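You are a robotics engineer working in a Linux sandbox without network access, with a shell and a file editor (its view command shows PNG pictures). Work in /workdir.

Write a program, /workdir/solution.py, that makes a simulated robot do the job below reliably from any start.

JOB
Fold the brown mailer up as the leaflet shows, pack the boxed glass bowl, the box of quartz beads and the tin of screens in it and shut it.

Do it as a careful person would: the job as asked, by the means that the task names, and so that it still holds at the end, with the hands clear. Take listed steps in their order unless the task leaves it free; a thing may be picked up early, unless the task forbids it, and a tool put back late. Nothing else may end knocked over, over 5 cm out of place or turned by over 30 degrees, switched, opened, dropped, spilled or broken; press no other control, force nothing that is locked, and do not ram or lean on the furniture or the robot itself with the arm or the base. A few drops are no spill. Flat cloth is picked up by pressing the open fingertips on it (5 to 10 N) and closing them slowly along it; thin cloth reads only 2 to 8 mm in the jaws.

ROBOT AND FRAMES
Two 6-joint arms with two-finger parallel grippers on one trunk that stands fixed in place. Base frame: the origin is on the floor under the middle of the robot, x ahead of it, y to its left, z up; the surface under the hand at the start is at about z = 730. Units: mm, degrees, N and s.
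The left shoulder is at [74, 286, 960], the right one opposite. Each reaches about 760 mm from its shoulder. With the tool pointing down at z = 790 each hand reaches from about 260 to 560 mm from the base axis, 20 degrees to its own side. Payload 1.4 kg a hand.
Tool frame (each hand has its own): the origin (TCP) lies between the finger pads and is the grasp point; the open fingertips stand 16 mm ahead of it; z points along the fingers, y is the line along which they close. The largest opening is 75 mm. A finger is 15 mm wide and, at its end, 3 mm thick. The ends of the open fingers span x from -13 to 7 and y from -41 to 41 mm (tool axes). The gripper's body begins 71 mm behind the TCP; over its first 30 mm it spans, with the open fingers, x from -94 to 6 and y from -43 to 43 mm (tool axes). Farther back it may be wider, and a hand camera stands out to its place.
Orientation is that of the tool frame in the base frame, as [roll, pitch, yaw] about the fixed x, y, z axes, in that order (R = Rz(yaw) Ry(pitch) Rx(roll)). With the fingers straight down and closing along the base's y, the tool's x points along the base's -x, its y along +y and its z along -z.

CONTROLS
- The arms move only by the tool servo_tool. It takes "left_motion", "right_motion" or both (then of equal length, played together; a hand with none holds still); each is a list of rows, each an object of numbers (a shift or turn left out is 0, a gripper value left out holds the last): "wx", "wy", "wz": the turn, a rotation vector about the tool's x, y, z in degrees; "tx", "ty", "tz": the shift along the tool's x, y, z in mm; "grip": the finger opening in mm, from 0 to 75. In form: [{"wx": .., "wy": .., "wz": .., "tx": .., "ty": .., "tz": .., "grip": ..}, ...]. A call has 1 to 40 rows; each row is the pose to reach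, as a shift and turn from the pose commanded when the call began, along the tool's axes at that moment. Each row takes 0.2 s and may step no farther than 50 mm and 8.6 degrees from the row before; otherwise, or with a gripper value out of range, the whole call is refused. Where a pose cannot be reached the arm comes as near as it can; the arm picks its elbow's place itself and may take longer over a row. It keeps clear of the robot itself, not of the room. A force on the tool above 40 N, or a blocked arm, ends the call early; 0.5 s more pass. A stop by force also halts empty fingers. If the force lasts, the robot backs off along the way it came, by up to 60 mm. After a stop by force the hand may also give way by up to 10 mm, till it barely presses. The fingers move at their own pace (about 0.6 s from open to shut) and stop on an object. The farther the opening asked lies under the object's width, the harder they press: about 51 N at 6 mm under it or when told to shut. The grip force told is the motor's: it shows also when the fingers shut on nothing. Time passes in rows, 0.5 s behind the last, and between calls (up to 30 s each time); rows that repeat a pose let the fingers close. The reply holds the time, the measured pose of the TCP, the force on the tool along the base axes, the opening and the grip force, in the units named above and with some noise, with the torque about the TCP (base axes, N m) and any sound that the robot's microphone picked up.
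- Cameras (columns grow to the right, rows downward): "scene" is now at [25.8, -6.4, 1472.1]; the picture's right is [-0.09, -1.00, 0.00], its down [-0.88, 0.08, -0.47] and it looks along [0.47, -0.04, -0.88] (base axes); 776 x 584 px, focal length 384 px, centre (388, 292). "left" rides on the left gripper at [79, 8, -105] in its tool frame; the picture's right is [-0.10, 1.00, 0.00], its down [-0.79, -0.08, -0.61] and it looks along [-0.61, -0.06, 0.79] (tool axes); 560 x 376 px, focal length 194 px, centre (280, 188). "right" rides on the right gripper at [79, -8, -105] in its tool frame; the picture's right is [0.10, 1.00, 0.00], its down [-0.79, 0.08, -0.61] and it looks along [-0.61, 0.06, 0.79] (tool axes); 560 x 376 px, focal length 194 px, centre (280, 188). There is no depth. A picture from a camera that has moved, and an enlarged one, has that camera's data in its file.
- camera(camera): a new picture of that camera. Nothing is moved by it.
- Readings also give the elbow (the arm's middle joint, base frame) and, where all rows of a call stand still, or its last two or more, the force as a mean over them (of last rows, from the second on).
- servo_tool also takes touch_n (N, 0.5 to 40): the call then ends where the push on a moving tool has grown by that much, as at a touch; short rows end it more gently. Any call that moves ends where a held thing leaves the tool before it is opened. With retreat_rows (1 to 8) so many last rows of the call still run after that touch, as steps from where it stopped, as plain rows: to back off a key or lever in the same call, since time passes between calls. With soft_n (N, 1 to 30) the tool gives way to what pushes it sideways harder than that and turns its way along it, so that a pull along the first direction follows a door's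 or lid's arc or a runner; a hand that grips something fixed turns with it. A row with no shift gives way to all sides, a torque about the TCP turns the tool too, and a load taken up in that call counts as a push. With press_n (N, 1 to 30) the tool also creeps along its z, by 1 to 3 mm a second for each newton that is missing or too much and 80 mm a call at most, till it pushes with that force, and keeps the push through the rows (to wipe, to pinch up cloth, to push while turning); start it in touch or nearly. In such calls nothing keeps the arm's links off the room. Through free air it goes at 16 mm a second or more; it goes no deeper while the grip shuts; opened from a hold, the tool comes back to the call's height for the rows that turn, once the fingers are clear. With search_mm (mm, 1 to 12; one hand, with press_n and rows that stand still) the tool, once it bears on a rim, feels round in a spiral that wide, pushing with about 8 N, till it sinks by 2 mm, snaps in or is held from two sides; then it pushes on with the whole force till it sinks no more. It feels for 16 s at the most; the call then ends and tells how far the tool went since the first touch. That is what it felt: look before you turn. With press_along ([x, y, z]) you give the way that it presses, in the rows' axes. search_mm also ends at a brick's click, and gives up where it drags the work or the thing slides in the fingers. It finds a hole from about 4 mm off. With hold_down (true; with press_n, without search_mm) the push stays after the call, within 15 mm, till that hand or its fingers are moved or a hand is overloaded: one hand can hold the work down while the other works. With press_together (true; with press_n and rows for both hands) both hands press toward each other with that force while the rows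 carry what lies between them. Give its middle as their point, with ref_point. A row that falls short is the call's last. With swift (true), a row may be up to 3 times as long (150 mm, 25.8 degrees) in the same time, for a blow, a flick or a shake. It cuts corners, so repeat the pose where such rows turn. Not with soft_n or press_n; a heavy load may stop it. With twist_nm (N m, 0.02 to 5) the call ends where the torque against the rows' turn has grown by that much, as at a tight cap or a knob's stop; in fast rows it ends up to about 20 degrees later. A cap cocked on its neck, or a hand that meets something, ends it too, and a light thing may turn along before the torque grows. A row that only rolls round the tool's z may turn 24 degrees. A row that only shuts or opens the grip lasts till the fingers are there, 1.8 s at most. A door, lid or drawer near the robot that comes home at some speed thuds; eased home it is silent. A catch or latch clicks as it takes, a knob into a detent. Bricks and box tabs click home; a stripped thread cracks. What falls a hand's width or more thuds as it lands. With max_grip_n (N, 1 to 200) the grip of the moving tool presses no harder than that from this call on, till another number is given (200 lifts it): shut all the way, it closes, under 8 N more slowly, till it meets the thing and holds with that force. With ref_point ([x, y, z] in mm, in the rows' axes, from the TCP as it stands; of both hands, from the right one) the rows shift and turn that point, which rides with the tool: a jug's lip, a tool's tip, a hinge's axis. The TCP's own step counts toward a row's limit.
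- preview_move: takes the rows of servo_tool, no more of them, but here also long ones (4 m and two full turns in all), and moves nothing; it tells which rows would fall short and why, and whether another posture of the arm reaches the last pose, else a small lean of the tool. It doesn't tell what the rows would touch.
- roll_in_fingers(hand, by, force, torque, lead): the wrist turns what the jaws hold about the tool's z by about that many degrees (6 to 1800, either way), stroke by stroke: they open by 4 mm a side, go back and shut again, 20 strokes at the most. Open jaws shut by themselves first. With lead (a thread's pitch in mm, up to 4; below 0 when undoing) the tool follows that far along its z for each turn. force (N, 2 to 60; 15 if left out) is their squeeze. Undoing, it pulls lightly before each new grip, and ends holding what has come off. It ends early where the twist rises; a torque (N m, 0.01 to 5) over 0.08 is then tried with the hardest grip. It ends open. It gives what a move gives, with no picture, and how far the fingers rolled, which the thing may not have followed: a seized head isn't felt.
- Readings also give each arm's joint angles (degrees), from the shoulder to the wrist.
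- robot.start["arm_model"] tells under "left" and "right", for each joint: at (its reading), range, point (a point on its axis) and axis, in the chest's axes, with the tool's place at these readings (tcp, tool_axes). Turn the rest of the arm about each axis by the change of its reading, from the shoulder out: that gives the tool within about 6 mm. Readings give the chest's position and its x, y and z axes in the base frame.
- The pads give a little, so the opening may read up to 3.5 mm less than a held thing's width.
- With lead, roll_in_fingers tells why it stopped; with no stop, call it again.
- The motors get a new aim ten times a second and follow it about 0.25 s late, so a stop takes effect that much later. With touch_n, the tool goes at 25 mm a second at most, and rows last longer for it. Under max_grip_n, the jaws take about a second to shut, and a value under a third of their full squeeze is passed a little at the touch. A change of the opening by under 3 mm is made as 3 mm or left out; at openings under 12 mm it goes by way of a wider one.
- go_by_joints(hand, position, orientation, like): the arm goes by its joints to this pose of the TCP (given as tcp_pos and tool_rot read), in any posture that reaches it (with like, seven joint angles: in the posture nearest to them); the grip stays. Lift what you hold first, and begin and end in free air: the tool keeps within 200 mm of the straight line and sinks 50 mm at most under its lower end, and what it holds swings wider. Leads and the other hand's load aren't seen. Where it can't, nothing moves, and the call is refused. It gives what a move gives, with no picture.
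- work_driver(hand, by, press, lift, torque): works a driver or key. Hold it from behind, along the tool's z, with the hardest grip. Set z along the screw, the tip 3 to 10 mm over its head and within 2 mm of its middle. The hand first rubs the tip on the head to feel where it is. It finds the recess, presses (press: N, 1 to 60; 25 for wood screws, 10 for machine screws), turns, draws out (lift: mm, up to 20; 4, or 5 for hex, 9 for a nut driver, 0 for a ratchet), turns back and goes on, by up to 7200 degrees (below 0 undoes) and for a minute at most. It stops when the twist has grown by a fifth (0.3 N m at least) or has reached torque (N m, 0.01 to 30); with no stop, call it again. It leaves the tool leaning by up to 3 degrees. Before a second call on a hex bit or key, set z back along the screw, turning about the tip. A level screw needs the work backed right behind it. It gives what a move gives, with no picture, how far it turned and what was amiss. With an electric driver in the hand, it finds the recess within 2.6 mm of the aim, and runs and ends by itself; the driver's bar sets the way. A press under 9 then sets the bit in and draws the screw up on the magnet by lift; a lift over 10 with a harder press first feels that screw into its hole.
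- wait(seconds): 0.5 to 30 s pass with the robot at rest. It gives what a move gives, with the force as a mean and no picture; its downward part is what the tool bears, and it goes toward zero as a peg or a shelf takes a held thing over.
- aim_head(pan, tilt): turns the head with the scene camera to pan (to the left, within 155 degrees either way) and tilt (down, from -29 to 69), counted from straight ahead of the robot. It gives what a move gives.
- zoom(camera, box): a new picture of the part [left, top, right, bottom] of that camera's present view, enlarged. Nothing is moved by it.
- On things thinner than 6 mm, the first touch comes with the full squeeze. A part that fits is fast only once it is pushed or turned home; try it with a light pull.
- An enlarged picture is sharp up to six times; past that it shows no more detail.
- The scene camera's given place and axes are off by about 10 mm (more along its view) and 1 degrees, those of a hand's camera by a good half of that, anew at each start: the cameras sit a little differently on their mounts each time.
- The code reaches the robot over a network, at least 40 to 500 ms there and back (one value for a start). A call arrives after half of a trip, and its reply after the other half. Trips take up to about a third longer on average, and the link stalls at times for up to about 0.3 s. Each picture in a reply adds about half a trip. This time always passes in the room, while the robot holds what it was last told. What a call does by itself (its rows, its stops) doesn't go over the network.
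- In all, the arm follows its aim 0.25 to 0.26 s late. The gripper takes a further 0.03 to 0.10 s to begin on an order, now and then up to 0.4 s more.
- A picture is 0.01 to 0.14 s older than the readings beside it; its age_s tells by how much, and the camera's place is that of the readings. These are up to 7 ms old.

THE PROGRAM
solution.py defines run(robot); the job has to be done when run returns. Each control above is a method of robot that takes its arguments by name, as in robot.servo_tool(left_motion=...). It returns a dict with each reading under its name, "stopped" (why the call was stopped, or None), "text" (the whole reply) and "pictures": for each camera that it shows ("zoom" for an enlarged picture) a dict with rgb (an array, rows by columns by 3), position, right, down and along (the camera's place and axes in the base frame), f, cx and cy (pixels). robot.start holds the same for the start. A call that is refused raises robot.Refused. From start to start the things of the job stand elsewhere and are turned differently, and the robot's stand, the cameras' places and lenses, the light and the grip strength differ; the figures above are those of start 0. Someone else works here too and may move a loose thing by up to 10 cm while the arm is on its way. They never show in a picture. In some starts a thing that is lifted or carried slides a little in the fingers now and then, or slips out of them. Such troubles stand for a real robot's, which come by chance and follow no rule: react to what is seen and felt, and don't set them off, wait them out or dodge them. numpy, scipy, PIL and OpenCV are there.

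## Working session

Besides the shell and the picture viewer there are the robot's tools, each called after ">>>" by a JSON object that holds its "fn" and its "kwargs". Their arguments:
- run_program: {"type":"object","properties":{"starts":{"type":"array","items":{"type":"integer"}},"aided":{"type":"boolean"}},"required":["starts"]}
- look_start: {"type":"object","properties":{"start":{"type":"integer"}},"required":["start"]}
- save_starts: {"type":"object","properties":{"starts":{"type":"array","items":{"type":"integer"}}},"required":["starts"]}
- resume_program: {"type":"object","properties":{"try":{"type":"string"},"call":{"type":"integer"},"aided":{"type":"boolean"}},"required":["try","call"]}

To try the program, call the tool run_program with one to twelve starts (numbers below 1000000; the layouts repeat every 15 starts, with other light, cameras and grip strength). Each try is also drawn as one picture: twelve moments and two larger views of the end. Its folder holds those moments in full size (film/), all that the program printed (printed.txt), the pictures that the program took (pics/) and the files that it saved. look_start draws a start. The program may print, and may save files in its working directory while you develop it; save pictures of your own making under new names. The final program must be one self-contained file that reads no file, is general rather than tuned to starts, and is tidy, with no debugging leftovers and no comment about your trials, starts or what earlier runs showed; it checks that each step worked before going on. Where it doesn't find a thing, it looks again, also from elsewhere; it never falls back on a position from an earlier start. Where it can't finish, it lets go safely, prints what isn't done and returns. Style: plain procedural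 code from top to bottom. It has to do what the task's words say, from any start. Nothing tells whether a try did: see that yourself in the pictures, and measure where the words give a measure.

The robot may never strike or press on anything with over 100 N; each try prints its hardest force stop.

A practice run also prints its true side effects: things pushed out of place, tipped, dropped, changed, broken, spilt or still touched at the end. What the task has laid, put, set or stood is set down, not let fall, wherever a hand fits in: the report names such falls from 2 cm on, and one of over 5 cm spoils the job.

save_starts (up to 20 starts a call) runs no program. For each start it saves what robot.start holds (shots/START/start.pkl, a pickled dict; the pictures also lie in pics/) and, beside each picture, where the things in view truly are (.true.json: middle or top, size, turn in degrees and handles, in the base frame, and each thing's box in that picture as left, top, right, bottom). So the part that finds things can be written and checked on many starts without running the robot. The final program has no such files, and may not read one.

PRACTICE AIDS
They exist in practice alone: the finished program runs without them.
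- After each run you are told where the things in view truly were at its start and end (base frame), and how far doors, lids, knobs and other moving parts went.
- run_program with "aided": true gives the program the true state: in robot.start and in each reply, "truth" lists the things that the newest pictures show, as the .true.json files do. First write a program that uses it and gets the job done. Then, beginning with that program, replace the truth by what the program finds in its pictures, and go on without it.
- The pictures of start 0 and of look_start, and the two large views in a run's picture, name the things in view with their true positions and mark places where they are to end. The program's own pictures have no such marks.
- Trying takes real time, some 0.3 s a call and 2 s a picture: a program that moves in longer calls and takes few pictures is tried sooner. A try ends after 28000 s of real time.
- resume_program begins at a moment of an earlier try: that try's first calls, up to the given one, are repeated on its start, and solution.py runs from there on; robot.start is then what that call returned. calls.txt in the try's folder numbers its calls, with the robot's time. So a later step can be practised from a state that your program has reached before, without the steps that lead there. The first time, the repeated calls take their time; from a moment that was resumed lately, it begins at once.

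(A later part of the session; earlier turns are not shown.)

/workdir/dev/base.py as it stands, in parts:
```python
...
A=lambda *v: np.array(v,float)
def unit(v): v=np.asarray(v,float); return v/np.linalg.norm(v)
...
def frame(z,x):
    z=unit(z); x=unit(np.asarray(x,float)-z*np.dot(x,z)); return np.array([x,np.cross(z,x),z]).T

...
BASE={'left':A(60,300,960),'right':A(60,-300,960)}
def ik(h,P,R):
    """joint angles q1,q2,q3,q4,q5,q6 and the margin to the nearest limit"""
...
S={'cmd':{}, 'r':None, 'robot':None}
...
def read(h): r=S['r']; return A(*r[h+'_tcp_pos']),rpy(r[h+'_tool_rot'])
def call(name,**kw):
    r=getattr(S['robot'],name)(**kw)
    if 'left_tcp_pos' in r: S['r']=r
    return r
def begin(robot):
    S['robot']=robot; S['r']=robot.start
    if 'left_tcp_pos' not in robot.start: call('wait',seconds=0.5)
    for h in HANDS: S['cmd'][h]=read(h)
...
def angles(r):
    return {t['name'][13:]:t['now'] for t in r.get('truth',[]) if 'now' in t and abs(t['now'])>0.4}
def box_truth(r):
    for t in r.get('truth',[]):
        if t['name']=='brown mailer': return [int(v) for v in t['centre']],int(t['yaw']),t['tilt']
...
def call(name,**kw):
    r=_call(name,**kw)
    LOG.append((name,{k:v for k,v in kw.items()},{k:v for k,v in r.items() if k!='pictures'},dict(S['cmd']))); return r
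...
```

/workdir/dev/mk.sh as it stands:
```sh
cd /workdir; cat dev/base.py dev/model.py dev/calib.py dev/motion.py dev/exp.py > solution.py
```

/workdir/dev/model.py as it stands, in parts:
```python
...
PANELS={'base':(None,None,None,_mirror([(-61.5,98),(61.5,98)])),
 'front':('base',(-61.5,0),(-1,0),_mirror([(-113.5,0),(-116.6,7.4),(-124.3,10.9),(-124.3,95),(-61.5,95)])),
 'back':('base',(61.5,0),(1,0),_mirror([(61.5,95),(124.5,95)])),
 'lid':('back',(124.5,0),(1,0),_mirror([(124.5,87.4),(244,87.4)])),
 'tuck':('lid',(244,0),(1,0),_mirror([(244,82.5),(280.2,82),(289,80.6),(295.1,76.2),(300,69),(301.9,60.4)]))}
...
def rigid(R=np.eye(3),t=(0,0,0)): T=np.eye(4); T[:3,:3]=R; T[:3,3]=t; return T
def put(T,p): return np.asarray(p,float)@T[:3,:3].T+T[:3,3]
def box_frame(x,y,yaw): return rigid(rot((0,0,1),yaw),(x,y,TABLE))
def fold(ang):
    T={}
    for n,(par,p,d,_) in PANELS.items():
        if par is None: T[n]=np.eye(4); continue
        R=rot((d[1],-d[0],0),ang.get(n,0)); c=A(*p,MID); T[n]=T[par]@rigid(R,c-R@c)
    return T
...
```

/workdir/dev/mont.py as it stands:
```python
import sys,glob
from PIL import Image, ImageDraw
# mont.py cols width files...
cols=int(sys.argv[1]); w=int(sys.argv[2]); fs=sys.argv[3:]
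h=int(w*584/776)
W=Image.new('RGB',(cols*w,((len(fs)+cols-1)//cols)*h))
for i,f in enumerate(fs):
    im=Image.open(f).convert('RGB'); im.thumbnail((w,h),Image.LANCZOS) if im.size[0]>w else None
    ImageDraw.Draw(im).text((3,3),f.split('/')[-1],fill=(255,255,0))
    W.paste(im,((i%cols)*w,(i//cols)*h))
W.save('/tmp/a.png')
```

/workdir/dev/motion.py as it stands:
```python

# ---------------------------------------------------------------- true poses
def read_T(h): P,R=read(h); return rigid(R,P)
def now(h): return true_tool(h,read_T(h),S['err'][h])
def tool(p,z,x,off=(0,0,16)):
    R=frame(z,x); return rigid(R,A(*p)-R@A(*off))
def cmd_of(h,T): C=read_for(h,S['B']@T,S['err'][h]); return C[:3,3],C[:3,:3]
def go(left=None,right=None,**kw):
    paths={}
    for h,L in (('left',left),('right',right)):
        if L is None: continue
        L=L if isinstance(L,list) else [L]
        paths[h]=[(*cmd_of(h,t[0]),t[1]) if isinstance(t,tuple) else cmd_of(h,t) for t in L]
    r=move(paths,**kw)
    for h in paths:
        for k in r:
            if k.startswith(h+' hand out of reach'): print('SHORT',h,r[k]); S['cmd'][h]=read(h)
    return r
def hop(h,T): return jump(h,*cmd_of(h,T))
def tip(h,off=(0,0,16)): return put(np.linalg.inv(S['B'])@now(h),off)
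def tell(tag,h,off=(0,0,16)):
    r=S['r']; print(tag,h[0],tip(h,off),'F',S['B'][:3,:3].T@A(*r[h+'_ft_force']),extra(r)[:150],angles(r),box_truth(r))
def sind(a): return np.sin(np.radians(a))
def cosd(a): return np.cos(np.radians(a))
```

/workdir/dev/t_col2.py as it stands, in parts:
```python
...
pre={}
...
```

```bash
cd /workdir && cat > dev/t_col3.py <<'E'
exec(open('/workdir/dev/t_col2.py').read().split('S0=')[0])
def segd(p1,q1,p2,q2):
    d1=q1-p1; d2=q2-p2; r=p1-p2; dot=lambda a,b:(a*b).sum(-1)
    a=dot(d1,d1)+1e-9; e=dot(d2,d2)+1e-9; f=dot(d2,r); c=dot(d1,r); b=dot(d1,d2)
    s=np.clip((b*f-c*e)/(a*e-b*b+1e-6),0,1); t=np.clip((b*s+f)/e,0,1); s=np.clip((b*t-c)/a,0,1)
    return np.linalg.norm(p1+d1*s[...,None]-p2-d2*t[...,None],axis=-1)
def caps(h,x):
    P,R,K=pre[h]; s=x[:-12].reshape(-1,7); m=[1,1 if h=='left' else -1,1]
    a=P[:,None]+np.einsum('nij,kj->nki',R,s[:,:3]*m); b=P[:,None]+np.einsum('nij,kj->nki',R,s[:,3:6]*m)
    f=(K[:,0]-K[:,1])/74; n=np.cross(f,K[:,2]-K[:,1]); n/=np.linalg.norm(n,axis=1)[:,None]; e=K[:,0]-BASE[h]; nn=np.c_[-e[:,1],e[:,0],0*e[:,0]]; n*=np.sign((n*nn).sum(1))[:,None]; u=np.cross(f,n)
    y=x[-12:]; loc=lambda v:K[:,1]+f*v[0]+n*v[1]+u*v[2]
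    a=np.concatenate([a,loc(y[:3])[:,None],K[:,1][:,None],loc(y[8:11])[:,None]],1); b=np.concatenate([b,loc(y[3:6])[:,None],K[:,2][:,None],loc(y[8:11])[:,None]],1)
    return a,b,np.r_[s[:,6],y[6],y[7],y[11]]
def gap(x,arg=False):
    a,b,ra=caps('left',x); c,d,rb=caps('right',x)
    D=(segd(a[:,:,None],b[:,:,None],c[:,None],d[:,None])-ra[:,None]-rb[None]).reshape(len(a),-1)
    return (D.min(1),np.unravel_index(D.argmin(1),(len(ra),len(rb)))) if arg else D.min(1)
best=None; rng=np.random.default_rng(0)
for k in range(5):
    x0=np.r_[0,0,0,-44,0,-90,20, -44,0,-166,-44,0,-90,50, 79,0,-105,0,0,-105,20, 0,0,0,74,0,0,55,40,74,0,0,50]+rng.normal(0,8*(k>0),33)
    r=least_squares(lambda x:np.r_[gap(x),(x-x0)*.03],x0,loss='soft_l1',f_scale=3,max_nfev=60)
    print(r.cost)
    if best is None or r.cost<best.cost: best=r
r=best; g,(i,j)=gap(r.x,1); print(r.x[:-12].reshape(-1,7),r.x[-12:]); print(np.percentile(g,[1,5,25,50,75,95,99]),np.bincount(i),np.bincount(j))
E
python dev/t_col3.py
```

```text
6314.021509539718
10454.309164252067
12054.463085294914
7110.9912835713985
7101.454340998395
[[ 163.   -68.3   89.5 -118.4   26.3  -59.5    2.9]
 [ -85.8   15.4 -125.9  -87.8  -65.4  -69.9    4.4]
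 [ 116.1   15.4 -138.4   -3.8  -23.8  -86.3    3.8]] [-26.6   7.4  10.3  75.3  -2.4  70.9  31.7  23.5  51.6  -3.2   0.6  40.7]
[-12.8  -8.3  -3.3  -0.2   3.6   9.9  18. ] [110  80  92 397   2  90] [ 82  60  95 437   6  91]
```

```bash
cd /workdir && cat > dev/geom.py <<'E'
# offline geometry checks (not part of the solution)
from scipy.spatial.distance import cdist
import functools
@functools.lru_cache(None)
def hand_balls(w,side):
    o=[]
    for z in (14,10,6,1,-4,-10,-17,-25,-33,-42,-52,-62):
        t=np.interp(z,[-71,-60,-12,16],[27,27,7,2.6]); r=min(t/2,7); x0=np.interp(z,[-71,-55,-40,16],[-94,-94,-55,-6])
        for x in np.linspace(x0+r,7-r,int((7-x0)/max(r*1.6,4))+2):
            for s in (1,-1):
                for y in {w/2+r,w/2+t-r}: o.append((x,s*y,z,r))
    for x in np.linspace(-86,-2,7):
        for y in np.linspace(-35,35,6): o.append((x,y,-79,9))
    o+=[(-44,0,z,31) for z in (-110,-130,-150)]+[(-88,0,-93,9)]+[(x,0,-122,6) for x in range(-10,80,10)]
    o+=[(83+a,8*side+b,-115,14) for a in (-7,7) for b in (-9,9)]
    return np.array(o)
def arm_balls(h,T,w):
    b=hand_balls(round(w),1 if h=='left' else -1); R=T[:3,:3]; q,_=ik(h,T[:3,3],R); az,sh=np.radians(q[:2]); e=A(np.cos(az),np.sin(az),0); n=A(-e[1],e[0],0)
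    f=unit(R[:,2]-n*(R[:,2]@n)); u=np.cross(f,n); W=put(T,(-44,0,-166.3)); J=W-74*f; E=BASE[h]+20*e+264*(np.sin(sh)*e+np.cos(sh)*A(0,0,1))
    ex=[(*(J+f*(-27+102*t)+u*(10+61*t)),32) for t in np.linspace(0,1,5)]+[(*(J+52*f),41)]+[(*(J+(E-J)*t),30) for t in np.linspace(0,1,9)]
    return np.r_[np.c_[put(T,b[:,:3]),b[:,3]],ex]
def arm_gap(TL,wl,TR,wr):
    a,b=arm_balls('left',TL,wl),arm_balls('right',TR,wr); return (cdist(a[:,:3],b[:,:3])-a[:,3:]-b[:,3]).min()
def poly_dist(poly,p):
    a=np.array(poly,float); b=np.roll(a,-1,0); d=b-a; t=np.clip(((p[:,None]-a)*d).sum(-1)/(d*d).sum(-1),0,1)
    D=np.linalg.norm(p[:,None]-a-t[...,None]*d,axis=-1).min(1)
    y=p[:,1:2]; cr=((a[:,1]>y)!=(b[:,1]>y))&(p[:,:1]<a[:,0]+d[:,0]*(y-a[:,1])/np.where(d[:,1]==0,1e-9,d[:,1]))
    return np.where(cr.sum(1)%2,0,D)
def card_gaps(h,B,T,w,ang,skip_tip=0):
    b=arm_balls(h,B@T,w); P=put(np.linalg.inv(B),b[:,:3]); k=np.linalg.norm(P-put(T,(0,0,16)),axis=1)>skip_tip; P,r=P[k],b[k,3]; o={'table':(P[:,2]-r).min()}
    for n,F in fold(ang).items():
        q=put(np.linalg.inv(F),P); o[n]=(np.hypot(poly_dist(PANELS[n][3],q[:,:2]),np.maximum(abs(q[:,2]-1.5)-1.5,0))-r).min()
    return o
def check(tag,B,ang,near=8,**hands):
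    s=tag
    for h,(T,w) in hands.items():
        G=B@T; q,m=ik(h,G[:3,3],G[:3,:3]); g=card_gaps(h,B,T,w,ang)
        s+=f' | {h[0]} m{m:.0f} q{q[3]:.0f},{q[4]:.0f},{q[5]:.0f} '+' '.join(f'{k}{v:.0f}' for k,v in g.items() if v<near)
    if len(hands)==2: s+=f" | gap {arm_gap(B@hands['left'][0],hands['left'][1],B@hands['right'][0],hands['right'][1]):.0f}"
    print(s)
def draw(B,ang,views=((0,-1,.0),(-1,0,0),(0,0,1),(-.6,-.5,.6)),**hands):
    tiles=[]
    for v in views:
        v=unit(v); r=unit(np.cross((0,0,1),v)) if abs(v[2])<.99 else A(0,-1,0); u=np.cross(v,r); im=np.full((330,380,3),255,'u1'); it=[]
        px=lambda P:np.int32(np.c_[190+(P-A(0,0,90))@r*.65,175-(P-A(0,0,90))@u*.65])
        for h,(T,w) in hands.items():
            b=arm_balls(h,B@T,w); P=put(np.linalg.inv(B),b[:,:3])
            for p,rr in zip(P,b[:,3]): it.append((p@v,'c',px(p[None])[0],rr,(200,80,80) if h=='left' else (80,80,200)))
        for n,F in fold(ang).items(): P=put(F,[(*p,1.5) for p in PANELS[n][3]]); it.append((1e3,'p',px(P),0,0))
        for d,k,p,rr,c in sorted(it,key=lambda t:t[0]):
            if k=='c': cv2.circle(im,tuple(map(int,p)),max(1,int(rr*.65)),c,-1); cv2.circle(im,tuple(map(int,p)),max(1,int(rr*.65)),tuple(x*.7 for x in c),1)
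            else: cv2.polylines(im,[p],True,(0,130,0),1)
        tiles.append(im)
    return np.hstack(tiles)
def show(*ims): cv2.imwrite('/tmp/a.png',np.vstack(ims)[...,::-1])
E
cat > dev/lib.py <<'E'
for f in ('base','model','calib','motion','geom'): exec(open(f'/workdir/dev/{f}.py').read())
E
cat > /tmp/t.py <<'E'
exec(open('/workdir/dev/lib.py').read())
X=pickle.load(open('/tmp/colX.pkl','rb'))
g=[arm_gap(rigid(x[3],x[2]),75,rigid(x[1],x[0]),x[4]) for x in X]; print(np.percentile(g,[1,5,25,50,75,95,99]))
E
python /tmp/t.py
```

```text
[-31.6 -20.2 -12.6  -9.   -1.7   6.2  10.6]
```

```bash
cd /workdir && cat > /tmp/t.py <<'E'
exec(open('/workdir/dev/lib.py').read())
B=box_frame(441,68,7)
W=lambda x,z,w=34:(tool((x,-45,z),(.25,.25,-1),(0,-1,0),(0,-w/2,16)),w)
H=(tool((10,-40,3),(0,-.6,-1),(-1,0,0),(0,0,16)),0)
for a in (0,60,90,120,135):
    check(f'a{a}',B,{'front':a},left=H,right=W(-61.5-63*cosd(a)-1.5,max(0,63*sind(a)-6)))
show(draw(B,{'front':0},left=H,right=W(-126,0)),draw(B,{'front':120},left=H,right=W(-35,48)))
E
python /tmp/t.py
```

```text
a0 | l m48 q24,-27,-33 table3 base-0 | r m57 q6,-1,-43 table-9 | gap 32
a60 | l m48 q24,-27,-33 table3 base-0 | r m65 q18,-0,-46  | gap 8
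a90 | l m48 q24,-27,-33 table3 base-0 | r m65 q23,1,-49  | gap 6
a120 | l m48 q24,-27,-33 table3 base-0 | r m63 q24,2,-52  | gap -4
a135 | l m48 q24,-27,-33 table3 base-0 | r m59 q24,2,-53  | gap -13<string>:25: RuntimeWarning: invalid value encountered in divide
```

View /tmp/a.png

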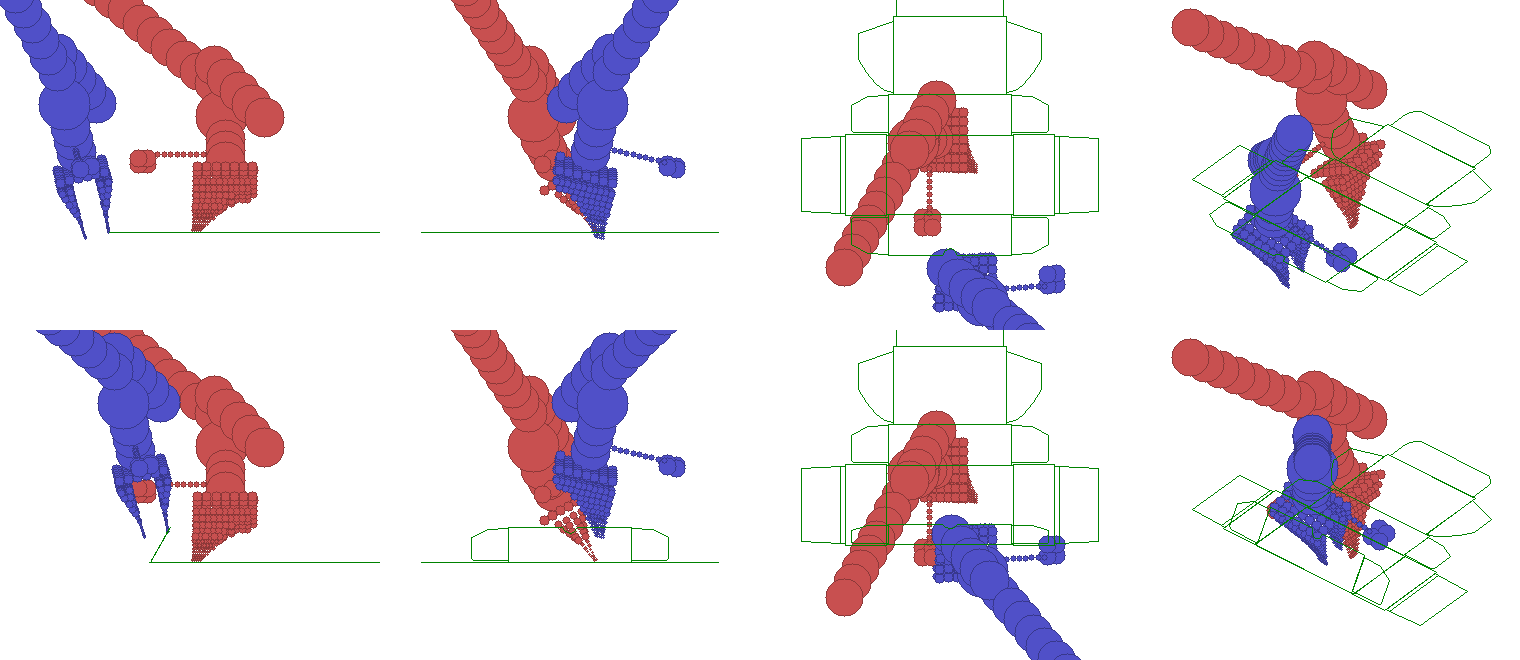

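```bash
cd /workdir && sed -i 's/\/(d\*d).sum(-1),0,1)/\/((d*d).sum(-1)+1e-9),0,1)/' dev/geom.py && cat > /tmp/t.py <<'E'
exec(open('/workdir/dev/lib.py').read())
B=box_frame(441,68,7)
W=lambda x,z,w=34:(tool((x,-55,z),(.15,.35,-1),(0,-1,0),(0,w/2,16)),w)
for x in ((-1,0,0),(-1,.7,0),(0,1,0),(.5,1,0)):
  H=(tool((30,-35,3),(0,-.7,-1),x,(0,0,16)),0)
  for a in (0,120,135):
    check(f'{x} a{a}',B,{'front':a},left=H,right=W(-61.5-63*cosd(a)-1.5,max(0,63*sind(a)-6),34 if a==0 else 12))
E
python /tmp/t.py
```

```text
(-1, 0, 0) a0 | l m43 q24,-31,-31 table2 base-1 | r m62 q11,9,-49 table-2 front1 | gap 26
(-1, 0, 0) a120 | l m43 q24,-31,-31 table2 base-1 | r m54 q30,11,-56 front-2 | gap 27
(-1, 0, 0) a135 | l m43 q24,-31,-31 table2 base-1 | r m49 q31,12,-57 front-2 | gap 23
(-1, 0.7, 0) a0 | l m42 q24,-30,-3 table1 base-1 | r m62 q11,9,-49 table-2 front1 | gap 66
(-1, 0.7, 0) a120 | l m42 q24,-30,-3 table1 base-1 front7 | r m54 q30,11,-56 front-2 | gap 28
(-1, 0.7, 0) a135 | l m42 q24,-30,-3 table1 base-1 | r m49 q31,12,-57 front-2 | gap 14
(0, 1, 0) a0 | l m55 q19,-29,52 table0 base-1 | r m62 q11,9,-49 table-2 front1 | gap 55
(0, 1, 0) a120 | l m55 q19,-29,52 table0 base-1 | r m54 q30,11,-56 front-2 | gap -6
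(0, 1, 0) a135 | l m55 q19,-29,52 table0 base-1 | r m49 q31,12,-57 front-2 | gap -12
(0.5, 1, 0) a0 | l m36 q14,-29,82 table0 base-1 | r m62 q11,9,-49 table-2 front1 | gap 28
(0.5, 1, 0) a120 | l m36 q14,-29,82 table0 base-1 | r m54 q30,11,-56 front-2 | gap -12
(0.5, 1, 0) a135 | l m36 q14,-29,82 table0 base-1 | r m49 q31,12,-57 front-2 | gap -24
```

```bash
cd /workdir && cat >> dev/motion.py <<'E'
def finger(p,z,x,out,w):
    """pose that puts the inner face of the finger on side `out` at p"""
    return tool(p,z,x,(0,np.sign(frame(z,x)[:,1]@A(*out))*w/2,16)),w
E
cat > dev/exp.py <<'E'
def run(robot):
    begin(robot); S['cam']=robot.start['pictures']['scene']
    S['err']=pickle.load(open('/workdir/runs/009_start0/err.pkl','rb')); S['B']=box_frame(441,68,7)
    H=lambda z:tool((32,-38,z),(0,-.7,-1),(-1,.35,0))
    W=lambda x,z,w:finger((x,-55,z),(.15,.35,-1),(0,-1,0),(-1,0,0),w)
    hop('right',W(-128,80,70)[0]); hop('left',H(90))
    go(left=[(H(60),0),H(12),H(-4)]); tell('hold','left')
    go(right=[W(-128,40,70),W(-128,8,70),W(-128,-2.5,70)]); tell('down','right',(0,35,16))
    go(right=(W(-128,-3,70)[0],34)); off=(0,17,16); tell('in','right',off)
    for a in (5,10,20,30,40,50,60):
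        go(right=W(-61.5-63*cosd(a)+14,62*sind(a)-1,34)); tell(a,'right',off)
    for top in (75,90,105,120,135,150):
        go(right=[W(-61.5-52*cosd(a)+3,52*sind(a)+1,34) for a in range(top-15,top+1,5)]); tell(top,'right',off)
        go(right=[W(-61.5-52*cosd(a)-3,52*sind(a)+1,34) for a in range(top,top-46,-5)]); tell('back','right',off)
        go(right=[W(-61.5-52*cosd(a)-3,52*sind(a)+1,34) for a in range(top-45,top-14,5)])
E
sh dev/mk.sh
```

```text
(no output)
```

>>> {"fn": "run_program", "kwargs": {"starts": [0], "aided": true}}

```text
start 0: the program crashed; ended at 0 s after 1 calls; force stops 0; side effects: none; picture: runs/020_start0/film.png
truly, at the start (base frame, mm): brown mailer middle [441.0, 68.0, 731.0], turned -83.0 degrees; boxed glass bowl middle [322.0, -175.0, 742.0], turned 13.0 degrees; brown mailer inside top [445.0, 68.0, 733.0], turned -83.0 degrees; box of quartz beads middle [299.0, -296.0, 739.0], turned -43.0 degrees; tin of screens middle [421.0, -313.0, 739.0], turned -63.0 degrees; brown mailer front wall middle [349.0, 57.0, 731.0], turned to 0.0 degrees (shut 90.0, open 0.0); brown mailer right front ear middle [364.0, -65.0, 731.0], turned to -0.0 degrees (shut 90.0, open 0.0); brown mailer left front ear middle [336.0, 178.0, 731.0], turned to -0.0 degrees (shut 90.0, open 0.0); brown mailer right inner wall middle [464.0, -130.0, 731.0], turned to 0.0 degrees (shut 90.0, open 0.0); brown mailer right wall top middle [460.0, -96.0, 731.0], turned to 0.0 degrees (shut 90.0, open 0.0); brown mailer right outer wall middle [456.0, -62.0, 731.0], turned to 0.0 degrees (shut 90.0, open 0.0); brown mailer left outer wall middle [426.0, 197.0, 731.0], turned to 0.0 degrees (shut 90.0, open 0.0); brown mailer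 left wall top middle [422.0, 231.0, 731.0], turned to 0.0 degrees (shut 90.0, open 0.0); mailer leaflet middle [649.0, -285.0, 863.0], turned -90.0 degrees; brown mailer back wall middle [534.0, 78.0, 731.0], turned to -0.0 degrees (shut 90.0, open 0.0); brown mailer left inner wall middle [418.0, 265.0, 731.0], turned to 0.0 degrees (shut 90.0, open 0.0)
truly, at the end (base frame, mm): brown mailer middle [441.0, 68.0, 731.0], turned -83.0 degrees; boxed glass bowl middle [322.0, -175.0, 742.0], turned 13.0 degrees; brown mailer inside top [445.0, 68.0, 733.0], turned -83.0 degrees; box of quartz beads middle [299.0, -296.0, 739.0], turned -43.0 degrees; tin of screens middle [421.0, -313.0, 739.0], turned -63.0 degrees; brown mailer front wall middle [349.0, 57.0, 731.0], turned to 0.0 degrees (shut 90.0, open 0.0); brown mailer right front ear middle [364.0, -65.0, 731.0], turned to -0.0 degrees (shut 90.0, open 0.0); brown mailer left front ear middle [336.0, 178.0, 731.0], turned to -0.0 degrees (shut 90.0, open 0.0); brown mailer right inner wall middle [464.0, -130.0, 731.0], turned to 0.0 degrees (shut 90.0, open 0.0); brown mailer right wall top middle [460.0, -96.0, 731.0], turned to 0.0 degrees (shut 90.0, open 0.0); brown mailer right outer wall middle [456.0, -62.0, 731.0], turned to 0.0 degrees (shut 90.0, open 0.0); brown mailer left outer wall middle [426.0, 197.0, 731.0], turned to 0.0 degrees (shut 90.0, open 0.0); brown mailer left wall top middle [422.0, 231.0, 731.0], turned to 0.0 degrees (shut 90.0, open 0.0); mailer leaflet middle [649.0, -285.0, 863.0], turned -90.0 degrees; brown mailer back wall middle [534.0, 78.0, 731.0], turned to -0.0 degrees (shut 90.0, open 0.0); brown mailer left inner wall middle [418.0, 265.0, 731.0], turned to 0.0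 degrees (shut 90.0, open 0.0)
truly, parts that move: brown mailer front wall turns from 90 (shut) to 0 (open) degrees: 0 at the start, 0 to 0 on the way, 0 at the end; brown mailer right front ear turns from 90 (shut) to 0 (open) degrees: -0 at the start, -0 to -0 on the way, -0 at the end; brown mailer left front ear turns from 90 (shut) to 0 (open) degrees: -0 at the start, -0 to -0 on the way, -0 at the end; brown mailer right inner wall turns from 90 (shut) to 0 (open) degrees: 0 at the start, 0 to 0 on the way, 0 at the end; brown mailer right wall top turns from 90 (shut) to 0 (open) degrees: 0 at the start, 0 to 0 on the way, 0 at the end; brown mailer right outer wall turns from 90 (shut) to 0 (open) degrees: 0 at the start, 0 to 0 on the way, 0 at the end; brown mailer left outer wall turns from 90 (shut) to 0 (open) degrees: 0 at the start, 0 to 0 on the way, 0 at the end; brown mailer left wall top turns from 90 (shut) to 0 (open) degrees: 0 at the start, 0 to 0 on the way, 0 at the end
Traceback (most recent call last):
  File "solution.py", line 245, in run
    hop('right',W(-128,80,70)[0]); hop('left',H(90))
    ~~~^^^^^^^^^^^^^^^^^^^^^^^^^^
  File "solution.py", line 231, in hop
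    def hop(h,T): return jump(h,*cmd_of(h,T))
                         ~~~~^^^^^^^^^^^^^^^^
  File "solution.py", line 41, in jump
    r=call('go_by_joints',hand=h,position=[float(v) for v in P],orientation=to_rpy(R)); S['cmd'][h]=(A(*P),R); return r
  File "solution.py", line 88, in call
    r=_call(name,**kw)
  File "solution.py", line 33, in call
    r=getattr(S['robot'],name)(**kw)
Refused: it found no way there; nothing moved
```

```bash
cd /workdir && sed -i "s/    hop('right',W(-128,80,70)\[0\]); hop('left',H(90))/    hop('left',H(90)); hop('right',W(-128,60,70)[0])/" dev/exp.py && sh dev/mk.sh
```

```text
(no output)
```

>>> {"fn": "run_program", "kwargs": {"starts": [0], "aided": true}}

```text
start 0: the program ran to its end; ended at 57 s after 30 calls; force stops 0; side effects: spares mailer is still touched; picture: runs/021_start0/film.png
truly, at the start (base frame, mm): brown mailer middle [441.0, 68.0, 731.0], turned -83.0 degrees; boxed glass bowl middle [322.0, -175.0, 742.0], turned 13.0 degrees; brown mailer inside top [445.0, 68.0, 733.0], turned -83.0 degrees; box of quartz beads middle [299.0, -296.0, 739.0], turned -43.0 degrees; tin of screens middle [421.0, -313.0, 739.0], turned -63.0 degrees; brown mailer front wall middle [349.0, 57.0, 731.0], turned to 0.0 degrees (shut 90.0, open 0.0); brown mailer right front ear middle [364.0, -65.0, 731.0], turned to -0.0 degrees (shut 90.0, open 0.0); brown mailer left front ear middle [336.0, 178.0, 731.0], turned to -0.0 degrees (shut 90.0, open 0.0); brown mailer right inner wall middle [464.0, -130.0, 731.0], turned to 0.0 degrees (shut 90.0, open 0.0); brown mailer right wall top middle [460.0, -96.0, 731.0], turned to 0.0 degrees (shut 90.0, open 0.0); brown mailer right outer wall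 middle [456.0, -62.0, 731.0], turned to 0.0 degrees (shut 90.0, open 0.0); brown mailer left outer wall middle [426.0, 197.0, 731.0], turned to 0.0 degrees (shut 90.0, open 0.0); brown mailer left wall top middle [422.0, 231.0, 731.0], turned to 0.0 degrees (shut 90.0, open 0.0); mailer leaflet middle [649.0, -285.0, 863.0], turned -90.0 degrees; brown mailer back wall middle [534.0, 78.0, 731.0], turned to -0.0 degrees (shut 90.0, open 0.0); brown mailer left inner wall middle [418.0, 265.0, 731.0], turned to 0.0 degrees (shut 90.0, open 0.0)
truly, at the end (base frame, mm): brown mailer middle [442.0, 66.0, 731.0], turned -83.0 degrees; boxed glass bowl middle [322.0, -175.0, 742.0], turned 13.0 degrees; brown mailer inside top [446.0, 66.0, 733.0], turned -83.0 degrees; box of quartz beads middle [299.0, -296.0, 739.0], turned -43.0 degrees; tin of screens middle [421.0, -313.0, 739.0], turned -63.0 degrees; brown mailer back wall middle [535.0, 77.0, 731.0], turned to 0.0 degrees (shut 90.0, open 0.0); brown mailer right outer wall middle [457.0, -63.0, 731.0], turned to 0.0 degrees (shut 90.0, open 0.0); brown mailer front wall middle [350.0, 55.0, 732.0], turned to 1.0 degrees (shut 90.0, open 0.0); brown mailer right back ear middle [548.0, -45.0, 731.0], turned to 0.0 degrees (shut 90.0, open 0.0); brown mailer right front ear middle [365.0, -67.0, 732.0], turned to 0.0 degrees (shut 90.0, open 0.0); brown mailer right wall top middle [462.0, -98.0, 732.0], turned to -0.0 degrees (shut 90.0, open 0.0); brown mailer right inner wall middle [466.0, -132.0, 732.0], turned to -0.0 degrees (shut 90.0, open 0.0); brown mailer lid middle [625.0, 88.0, 732.0], turned to -0.0 degrees (shut 90.0, open 0.0); brown mailer left outer wall middle [427.0, 195.0, 732.0], turned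 to 0.0 degrees (shut 90.0, open 0.0); brown mailer left back ear middle [519.0, 198.0, 732.0], turned to 0.0 degrees (shut 90.0, open 0.0); brown mailer right lid wing middle [639.0, -22.0, 731.0], turned to 0.0 degrees (shut 90.0, open 0.0)
truly, parts that move: brown mailer front wall turns from 90 (shut) to 0 (open) degrees: 0 at the start, 0 to 2.6 on the way, 1 at the end; brown mailer right front ear turns from 90 (shut) to 0 (open) degrees: -0 at the start, -0 to -0 on the way, 0 at the end; brown mailer left front ear turns from 90 (shut) to 0 (open) degrees: -0 at the start, -0 to -0 on the way, -0 at the end; brown mailer right inner wall turns from 90 (shut) to 0 (open) degrees: 0 at the start, 0 to 0 on the way, -0 at the end; brown mailer right wall top turns from 90 (shut) to 0 (open) degrees: 0 at the start, 0 to 0 on the way, -0 at the end; brown mailer right outer wall turns from 90 (shut) to 0 (open) degrees: 0 at the start, 0 to 0 on the way, 0 at the end; brown mailer left outer wall turns from 90 (shut) to 0 (open) degrees: 0 at the start, 0 to 0 on the way, 0 at the end; brown mailer left wall top turns from 90 (shut) to 0 (open) degrees: 0 at the start, 0 to 0 on the way, 0 at the end
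hold l [ 31.6 -39.3   3.4] F [-4.5  3.7  7.8]  {} ([441, 67, 731], -83, 0)
down r [-129.1  -54.6    1.3] F [-4.2 -4.4 11.4]  {} ([441, 67, 731], -83, 0)
in r [-121.2  -57.     1.3] F [-6.3 -3.5  9. ]  {} ([442, 67, 731], -83, 0)
5 r [-120.8  -56.8    2.7] F [ 0.6  1.8 -1. ]  {} ([442, 67, 731], -83, 0)
10 r [-120.9  -56.7    6.3] F [-1.2 -0.2 -3.9]  {'front wall': 2.6} ([442, 67, 731], -83, 0)
20 r [-109.7  -53.6   18.4] F [ 0.2  0.4 -3.1]  {'front wall': 1.0} ([442, 66, 731], -83, 0)
30 r [-103.6  -54.3   28.2] F [ 0.1 -0.7 -2.7]  {'front wall': 1.0} ([442, 66, 731], -83, 0)
40 r [-99.1 -55.1  36.7] F [-0.7 -0.  -1.9]  {'front wall': 1.0} ([442, 66, 731], -83, 0)
50 r [-88.5 -55.5  46.3] F [-3.2 -0.5 -2.4]  {'front wall': 1.0} ([442, 66, 731], -83, 0)
60 r [-80.3 -54.9  54.4] F [-4.1 -2.6  0.4]  {'front wall': 1.0} ([442, 66, 731], -83, 0)
75 r [-72.  -54.7  52.1] F [-2.  -1.8  1. ]  {'front wall': 1.0} ([442, 66, 731], -83, 0)
back r [-109.9  -55.6   27.6] F [-0.6 -0.9  1.7]  {'front wall': 1.0} ([442, 66, 731], -83, 0)
90 r [-56.9 -54.9  53.8] F [-3.5 -1.8 -0.1]  {'front wall': 1.0} ([442, 66, 731], -83, 0)
back r [-102.6  -55.2   36.4] F [ 3.3  3.1 -0.9]  {'front wall': 1.0} ([442, 66, 731], -83, 0)
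105 r [-44.8 -54.9  51.2] F [-4.3 -1.8  0.7]  {'front wall': 1.0} ([442, 66, 731], -83, 0)
back r [-91.7 -56.1  44.4] F [ 4.7  3.3 -1. ]  {'front wall': 1.0} ([442, 66, 731], -83, 0)
120 r [-31.6 -55.2  46.3] F [-5.4 -2.2  0.6]  {'front wall': 1.0} ([442, 66, 731], -83, 0)
back r [-78.8 -54.6  50. ] F [ 4.   1.7 -0.4]  {'front wall': 1.0} ([442, 66, 731], -83, 0)
135 r [-21.8 -55.1  38.9] F [-5.2 -2.6  0.1]  {'front wall': 1.0} ([442, 66, 731], -83, 0)
back r [-65.3 -55.5  50.8] F [ 4.4  1.9 -1.8]  {'front wall': 1.0} ([442, 66, 731], -83, 0)
150 r [-13.6 -55.9  28. ] F [-6.7 -2.9  2.1]  {'front wall': 1.0} ([442, 66, 731], -83, 0)
back r [-51.6 -55.6  50.4] F [ 6.6  4.1 -1.2]  {'front wall': 1.0} ([442, 66, 731], -83, 0)
```

```bash
cd /workdir && cat >> dev/motion.py <<'E'
def truth_frame():
    t=[t for t in S['r']['truth'] if t['name']=='brown mailer'][0]; return box_frame(*t['centre'][:2],t['yaw']+90)
def ang(n): return angles(S['r']).get(n,0)
E
cat > dev/exp.py <<'E'
def run(robot):
    begin(robot); S['cam']=robot.start['pictures']['scene']
    S['err']=pickle.load(open('/workdir/runs/009_start0/err.pkl','rb')); S['B']=box_frame(441,68,7)
    H=lambda z:tool((32,-45,z),(0,-.7,-1),(-1,.35,0))
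    hop('left',H(90)); hop('right',finger((-128,-55,60),(0,0,-1),(0,-1,0),(-1,0,0),70)[0])
    go(left=[(H(60),0),H(12),H(-8)]); tell('hold','left')
    for lean,roll,pre in ((.15,0,14),(0,0,14),(-.1,0,14),(.4,0,14),(.8,0,14),(.15,0,22),(.15,.35,22),(.15,-.2,14),(.4,0,22),(.8,0,22)):
        W=lambda x,z,w:finger((x,-55,z),(lean,roll,-1),(0,-1,0),(-1,0,0),w)
        z0=lean*2+abs(roll)*6
        go(right=[W(-128,20,70),W(-128,8,70),W(-128,z0-2,70)]); a=tip('right',(0,35,16))
        w=70-2*(pre+4)/cosd(np.degrees(np.arctan(lean)))
        go(right=(W(-128,z0-2-(pre+4)*-lean,70)[0],w)); off=(0,w/2,16); b=tip('right',off); o=[]
        for t in (4,8,14,20,26):
            go(right=W(-61.5-63*cosd(t)+pre,62*sind(t)+z0,w)); p=tip('right',off); o.append(f'{p[0]:.1f},{p[2]:.1f}:{ang("front wall")}')
            if t==8: call('zoom',camera='right',box=[220,120,360,225])
        go(right=W(-135,25,w)); print(lean,roll,pre,a[::2],b[::2],*o,'rest',ang('front wall'),box_truth(S['r'])[0][:2])
E
sh dev/mk.sh
```

```text
(no output)
```

>>> {"fn": "run_program", "kwargs": {"starts": [0], "aided": true}}

```text
start 0: the program ran to its end; ended at 113 s after 93 calls; force stops 0; side effects: spares mailer is still touched; picture: runs/022_start0/film.png
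truly, at the start (base frame, mm): brown mailer middle [441.0, 68.0, 731.0], turned -83.0 degrees; boxed glass bowl middle [322.0, -175.0, 742.0], turned 13.0 degrees; brown mailer inside top [445.0, 68.0, 733.0], turned -83.0 degrees; box of quartz beads middle [299.0, -296.0, 739.0], turned -43.0 degrees; tin of screens middle [421.0, -313.0, 739.0], turned -63.0 degrees; brown mailer front wall middle [349.0, 57.0, 731.0], turned to 0.0 degrees (shut 90.0, open 0.0); brown mailer right front ear middle [364.0, -65.0, 731.0], turned to -0.0 degrees (shut 90.0, open 0.0); brown mailer left front ear middle [336.0, 178.0, 731.0], turned to -0.0 degrees (shut 90.0, open 0.0); brown mailer right inner wall middle [464.0, -130.0, 731.0], turned to 0.0 degrees (shut 90.0, open 0.0); brown mailer right wall top middle [460.0, -96.0, 731.0], turned to 0.0 degrees (shut 90.0, open 0.0); brown mailer right outer wall middle [456.0, -62.0, 731.0], turned to 0.0 degrees (shut 90.0, open 0.0); brown mailer left outer wall middle [426.0, 197.0, 731.0], turned to 0.0 degrees (shut 90.0, open 0.0); brown mailer left wall top middle [422.0, 231.0, 731.0], turned to 0.0 degrees (shut 90.0, open 0.0); mailer leaflet middle [649.0, -285.0, 863.0], turned -90.0 degrees; brown mailer back wall middle [534.0, 78.0, 731.0], turned to -0.0 degrees (shut 90.0, open 0.0); brown mailer left inner wall middle [418.0, 265.0, 731.0], turned to 0.0 degrees (shut 90.0, open 0.0)
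truly, at the end (base frame, mm): brown mailer middle [444.0, 62.0, 731.0], turned -83.0 degrees; boxed glass bowl middle [322.0, -175.0, 742.0], turned 13.0 degrees; brown mailer inside top [448.0, 63.0, 733.0], turned -83.0 degrees; box of quartz beads middle [299.0, -296.0, 739.0], turned -43.0 degrees; tin of screens middle [421.0, -313.0, 739.0], turned -63.0 degrees; brown mailer back wall middle [536.0, 74.0, 731.0], turned to 0.0 degrees (shut 90.0, open 0.0); brown mailer front wall middle [352.0, 51.0, 732.0], turned to 0.7 degrees (shut 90.0, open 0.0); brown mailer right front ear middle [368.0, -71.0, 732.0], turned to 0.0 degrees (shut 90.0, open 0.0); brown mailer right outer wall middle [460.0, -67.0, 731.0], turned to 0.0 degrees (shut 90.0, open 0.0); brown mailer right back ear middle [550.0, -47.0, 732.0], turned to 0.0 degrees (shut 90.0, open 0.0); brown mailer right wall top middle [465.0, -101.0, 732.0], turned to -0.0 degrees (shut 90.0, open 0.0); brown mailer lid middle [627.0, 86.0, 732.0], turned to -0.0 degrees (shut 90.0, open 0.0); brown mailer left back ear middle [519.0, 195.0, 732.0], turned to 0.1 degrees (shut 90.0, open 0.0); brown mailer left outer wall middle [427.0, 191.0, 732.0], turned to 0.1 degrees (shut 90.0, open 0.0); brown mailer right inner wall middle [469.0, -135.0, 732.0], turned to -0.0 degrees (shut 90.0, open 0.0); brown mailer right lid wing middle [642.0, -24.0, 732.0], turned to 0.0 degrees (shut 90.0, open 0.0)
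truly, parts that move: brown mailer front wall turns from 90 (shut) to 0 (open) degrees: 0 at the start, 0 to 3.1 on the way, 0.7 at the end; brown mailer right front ear turns from 90 (shut) to 0 (open) degrees: -0 at the start, -0 to -0 on the way, 0 at the end; brown mailer left front ear turns from 90 (shut) to 0 (open) degrees: -0 at the start, -0 to -0 on the way, 0 at the end; brown mailer right inner wall turns from 90 (shut) to 0 (open) degrees: 0 at the start, 0 to 0 on the way, -0 at the end; brown mailer right wall top turns from 90 (shut) to 0 (open) degrees: 0 at the start, 0 to 0 on the way, -0 at the end; brown mailer right outer wall turns from 90 (shut) to 0 (open) degrees: 0 at the start, 0 to 0 on the way, 0 at the end; brown mailer left outer wall turns from 90 (shut) to 0 (open) degrees: 0 at the start, 0 to 0.2 on the way, 0.1 at the end; brown mailer left wall top turns from 90 (shut) to 0 (open) degrees: 0 at the start, 0 to 0 on the way, 0 at the end
hold l [ 32.4 -47.7   2.7] F [-3.1  6.7 11.7]  {} ([441, 65, 731], -83, 0)
0.15 0 14 [-129.2    0.8] [-117.4    3.5] -116.8,4.0:0 -113.7,7.1:0 -111.6,13.6:0 -108.8,19.4:0 -107.5,25.2:0 rest 0 [443, 64]
0 0 14 [-128.8    1.6] [-111.5    2. ] -110.6,4.6:0 -110.2,7.3:0 -109.4,13.1:0 -107.8,18.8:0 -104.7,25.3:0 rest 0 [443, 64]
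-0.1 0 14 [-127.9    6.3] [-96.1   1.7] -96.5,3.6:0 -104.1,6.0:0 -109.3,11.6:0 -107.1,18.3:0 -104.3,25.8:0 rest 0 [443, 64]
0.4 0 14 [-129.4    0.5] [-110.9   12.2] -109.8,6.0:0 -109.3,6.9:0 -108.4,13.6:0 -107.2,20.6:0 -104.6,26.4:0 rest 0 [443, 63]
0.8 0 14 [-126.4    1.4] [-108.8   26.5] -109.4,5.8:0 -109.1,8.7:0 -108.6,15.3:0 -107.3,22.7:0 -105.6,28.4:0 rest 0 [443, 63]
0.15 0 22 [-129.1   -0.1] [-105.3    5.5] -103.8,5.2:0 -104.1,7.4:0 -101.9,12.9:0 -100.4,19.4:0 -97.4,24.2:0 rest 0 [444, 63]
0.15 0.35 22 [-128.     2.6] [-117.7    4.4] -117.8,4.1:0 -117.4,5.8:1.3 -105.9,14.4:0.6 -99.9,22.1:0.6 -97.6,28.5:0.6 rest 0.6 [444, 63]
0.15 -0.2 14 [-127.5    1.4] [-118.5    4.3] -118.6,4.0:1.5 -118.6,6.3:3.1 -112.8,14.3:0.7 -108.4,19.8:0.7 -106.8,25.9:0.7 rest 0.7 [444, 62]
0.4 0 22 [-129.1    0.6] [-103.1   17.4] -103.0,4.8:0.7 -103.6,7.1:0.7 -101.7,13.8:0.7 -99.3,20.5:0.7 -96.9,26.5:0.7 rest 0.7 [444, 62]
0.8 0 22 [-128.2    1.3] [-101.4   39.8] -101.0,6.3:0.7 -101.4,8.5:0.7 -100.3,13.5:0.7 -98.9,21.1:0.7 -95.8,26.9:0.7 rest 0.7 [444, 62]
```

```bash
cd /workdir && python dev/mont.py 3 500 $(ls runs/022_start0/pics/*zoom.png | sed -n '1p;7p;8p')
```

```text
(no output)
```

View /tmp/a.png

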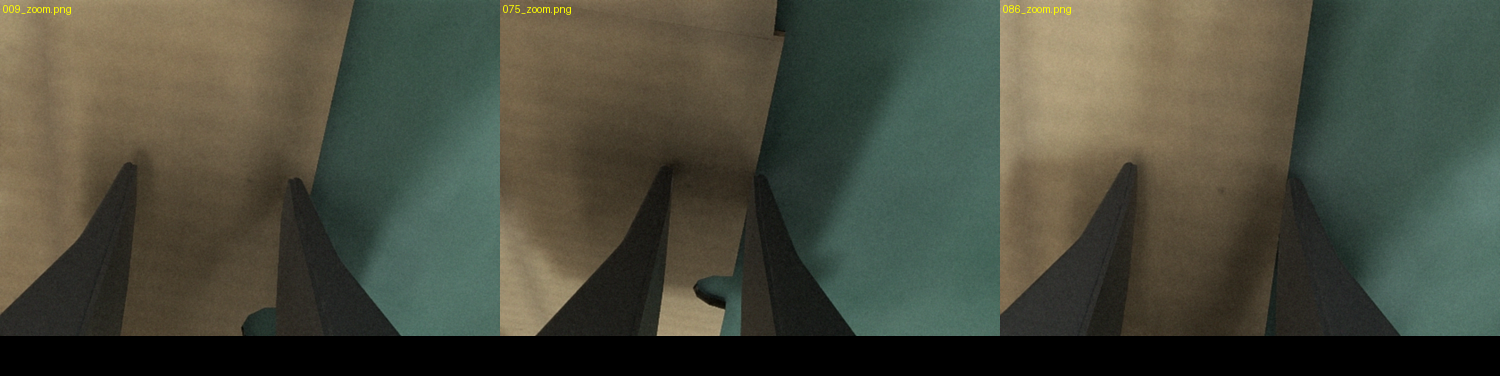

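```bash
cd /workdir && cat > dev/exp.py <<'E'
def run(robot):
    begin(robot); S['cam']=robot.start['pictures']['scene']
    S['err']=pickle.load(open('/workdir/runs/009_start0/err.pkl','rb')); S['B']=box_frame(441,68,7)
    H=lambda z:tool((32,-45,z),(0,-.7,-1),(-1,.35,0))
    hop('left',H(90)); hop('right',finger((-128,-55,60),(0,0,-1),(0,-1,0),(-1,0,0),70)[0])
    go(left=[(H(60),0),H(12),H(-8)]); tell('hold','left')
    w=50; off=(0,w/2,16)
    for lean,roll,pre in ((.15,0,14),(.15,0,22),(.15,0,30),(.4,0,14),(.4,0,22),(.15,.35,22),(.15,-.2,22),(.8,0,18)):
        S['B']=truth_frame()
        W=lambda x,z:finger((x,-55,z),(lean,roll,-1),(0,-1,0),(-1,0,0),w)
        z0=lean*1.5+abs(roll)*5; o=[]
        def rec(): p=tip('right',off); o.append(f'{p[0]:.1f},{p[2]:.1f}:{ang("front wall")}')
        go(right=[W(-128,20),W(-128,8),W(-128,z0-1.5)]); rec()
        go(right=W(-124.5+pre,z0-1.5),step=5); rec()
        for t in (1,3,5,8,12,18,26):
            go(right=W(-61.5-63*cosd(t)+pre,62*sind(t)+z0),step=1.5); rec()
        go(right=W(-140,25)); print(lean,roll,pre,*o,'rest',ang('front wall'),box_truth(S['r'])[0][:2])
E
sh dev/mk.sh
```

```text
(no output)
```

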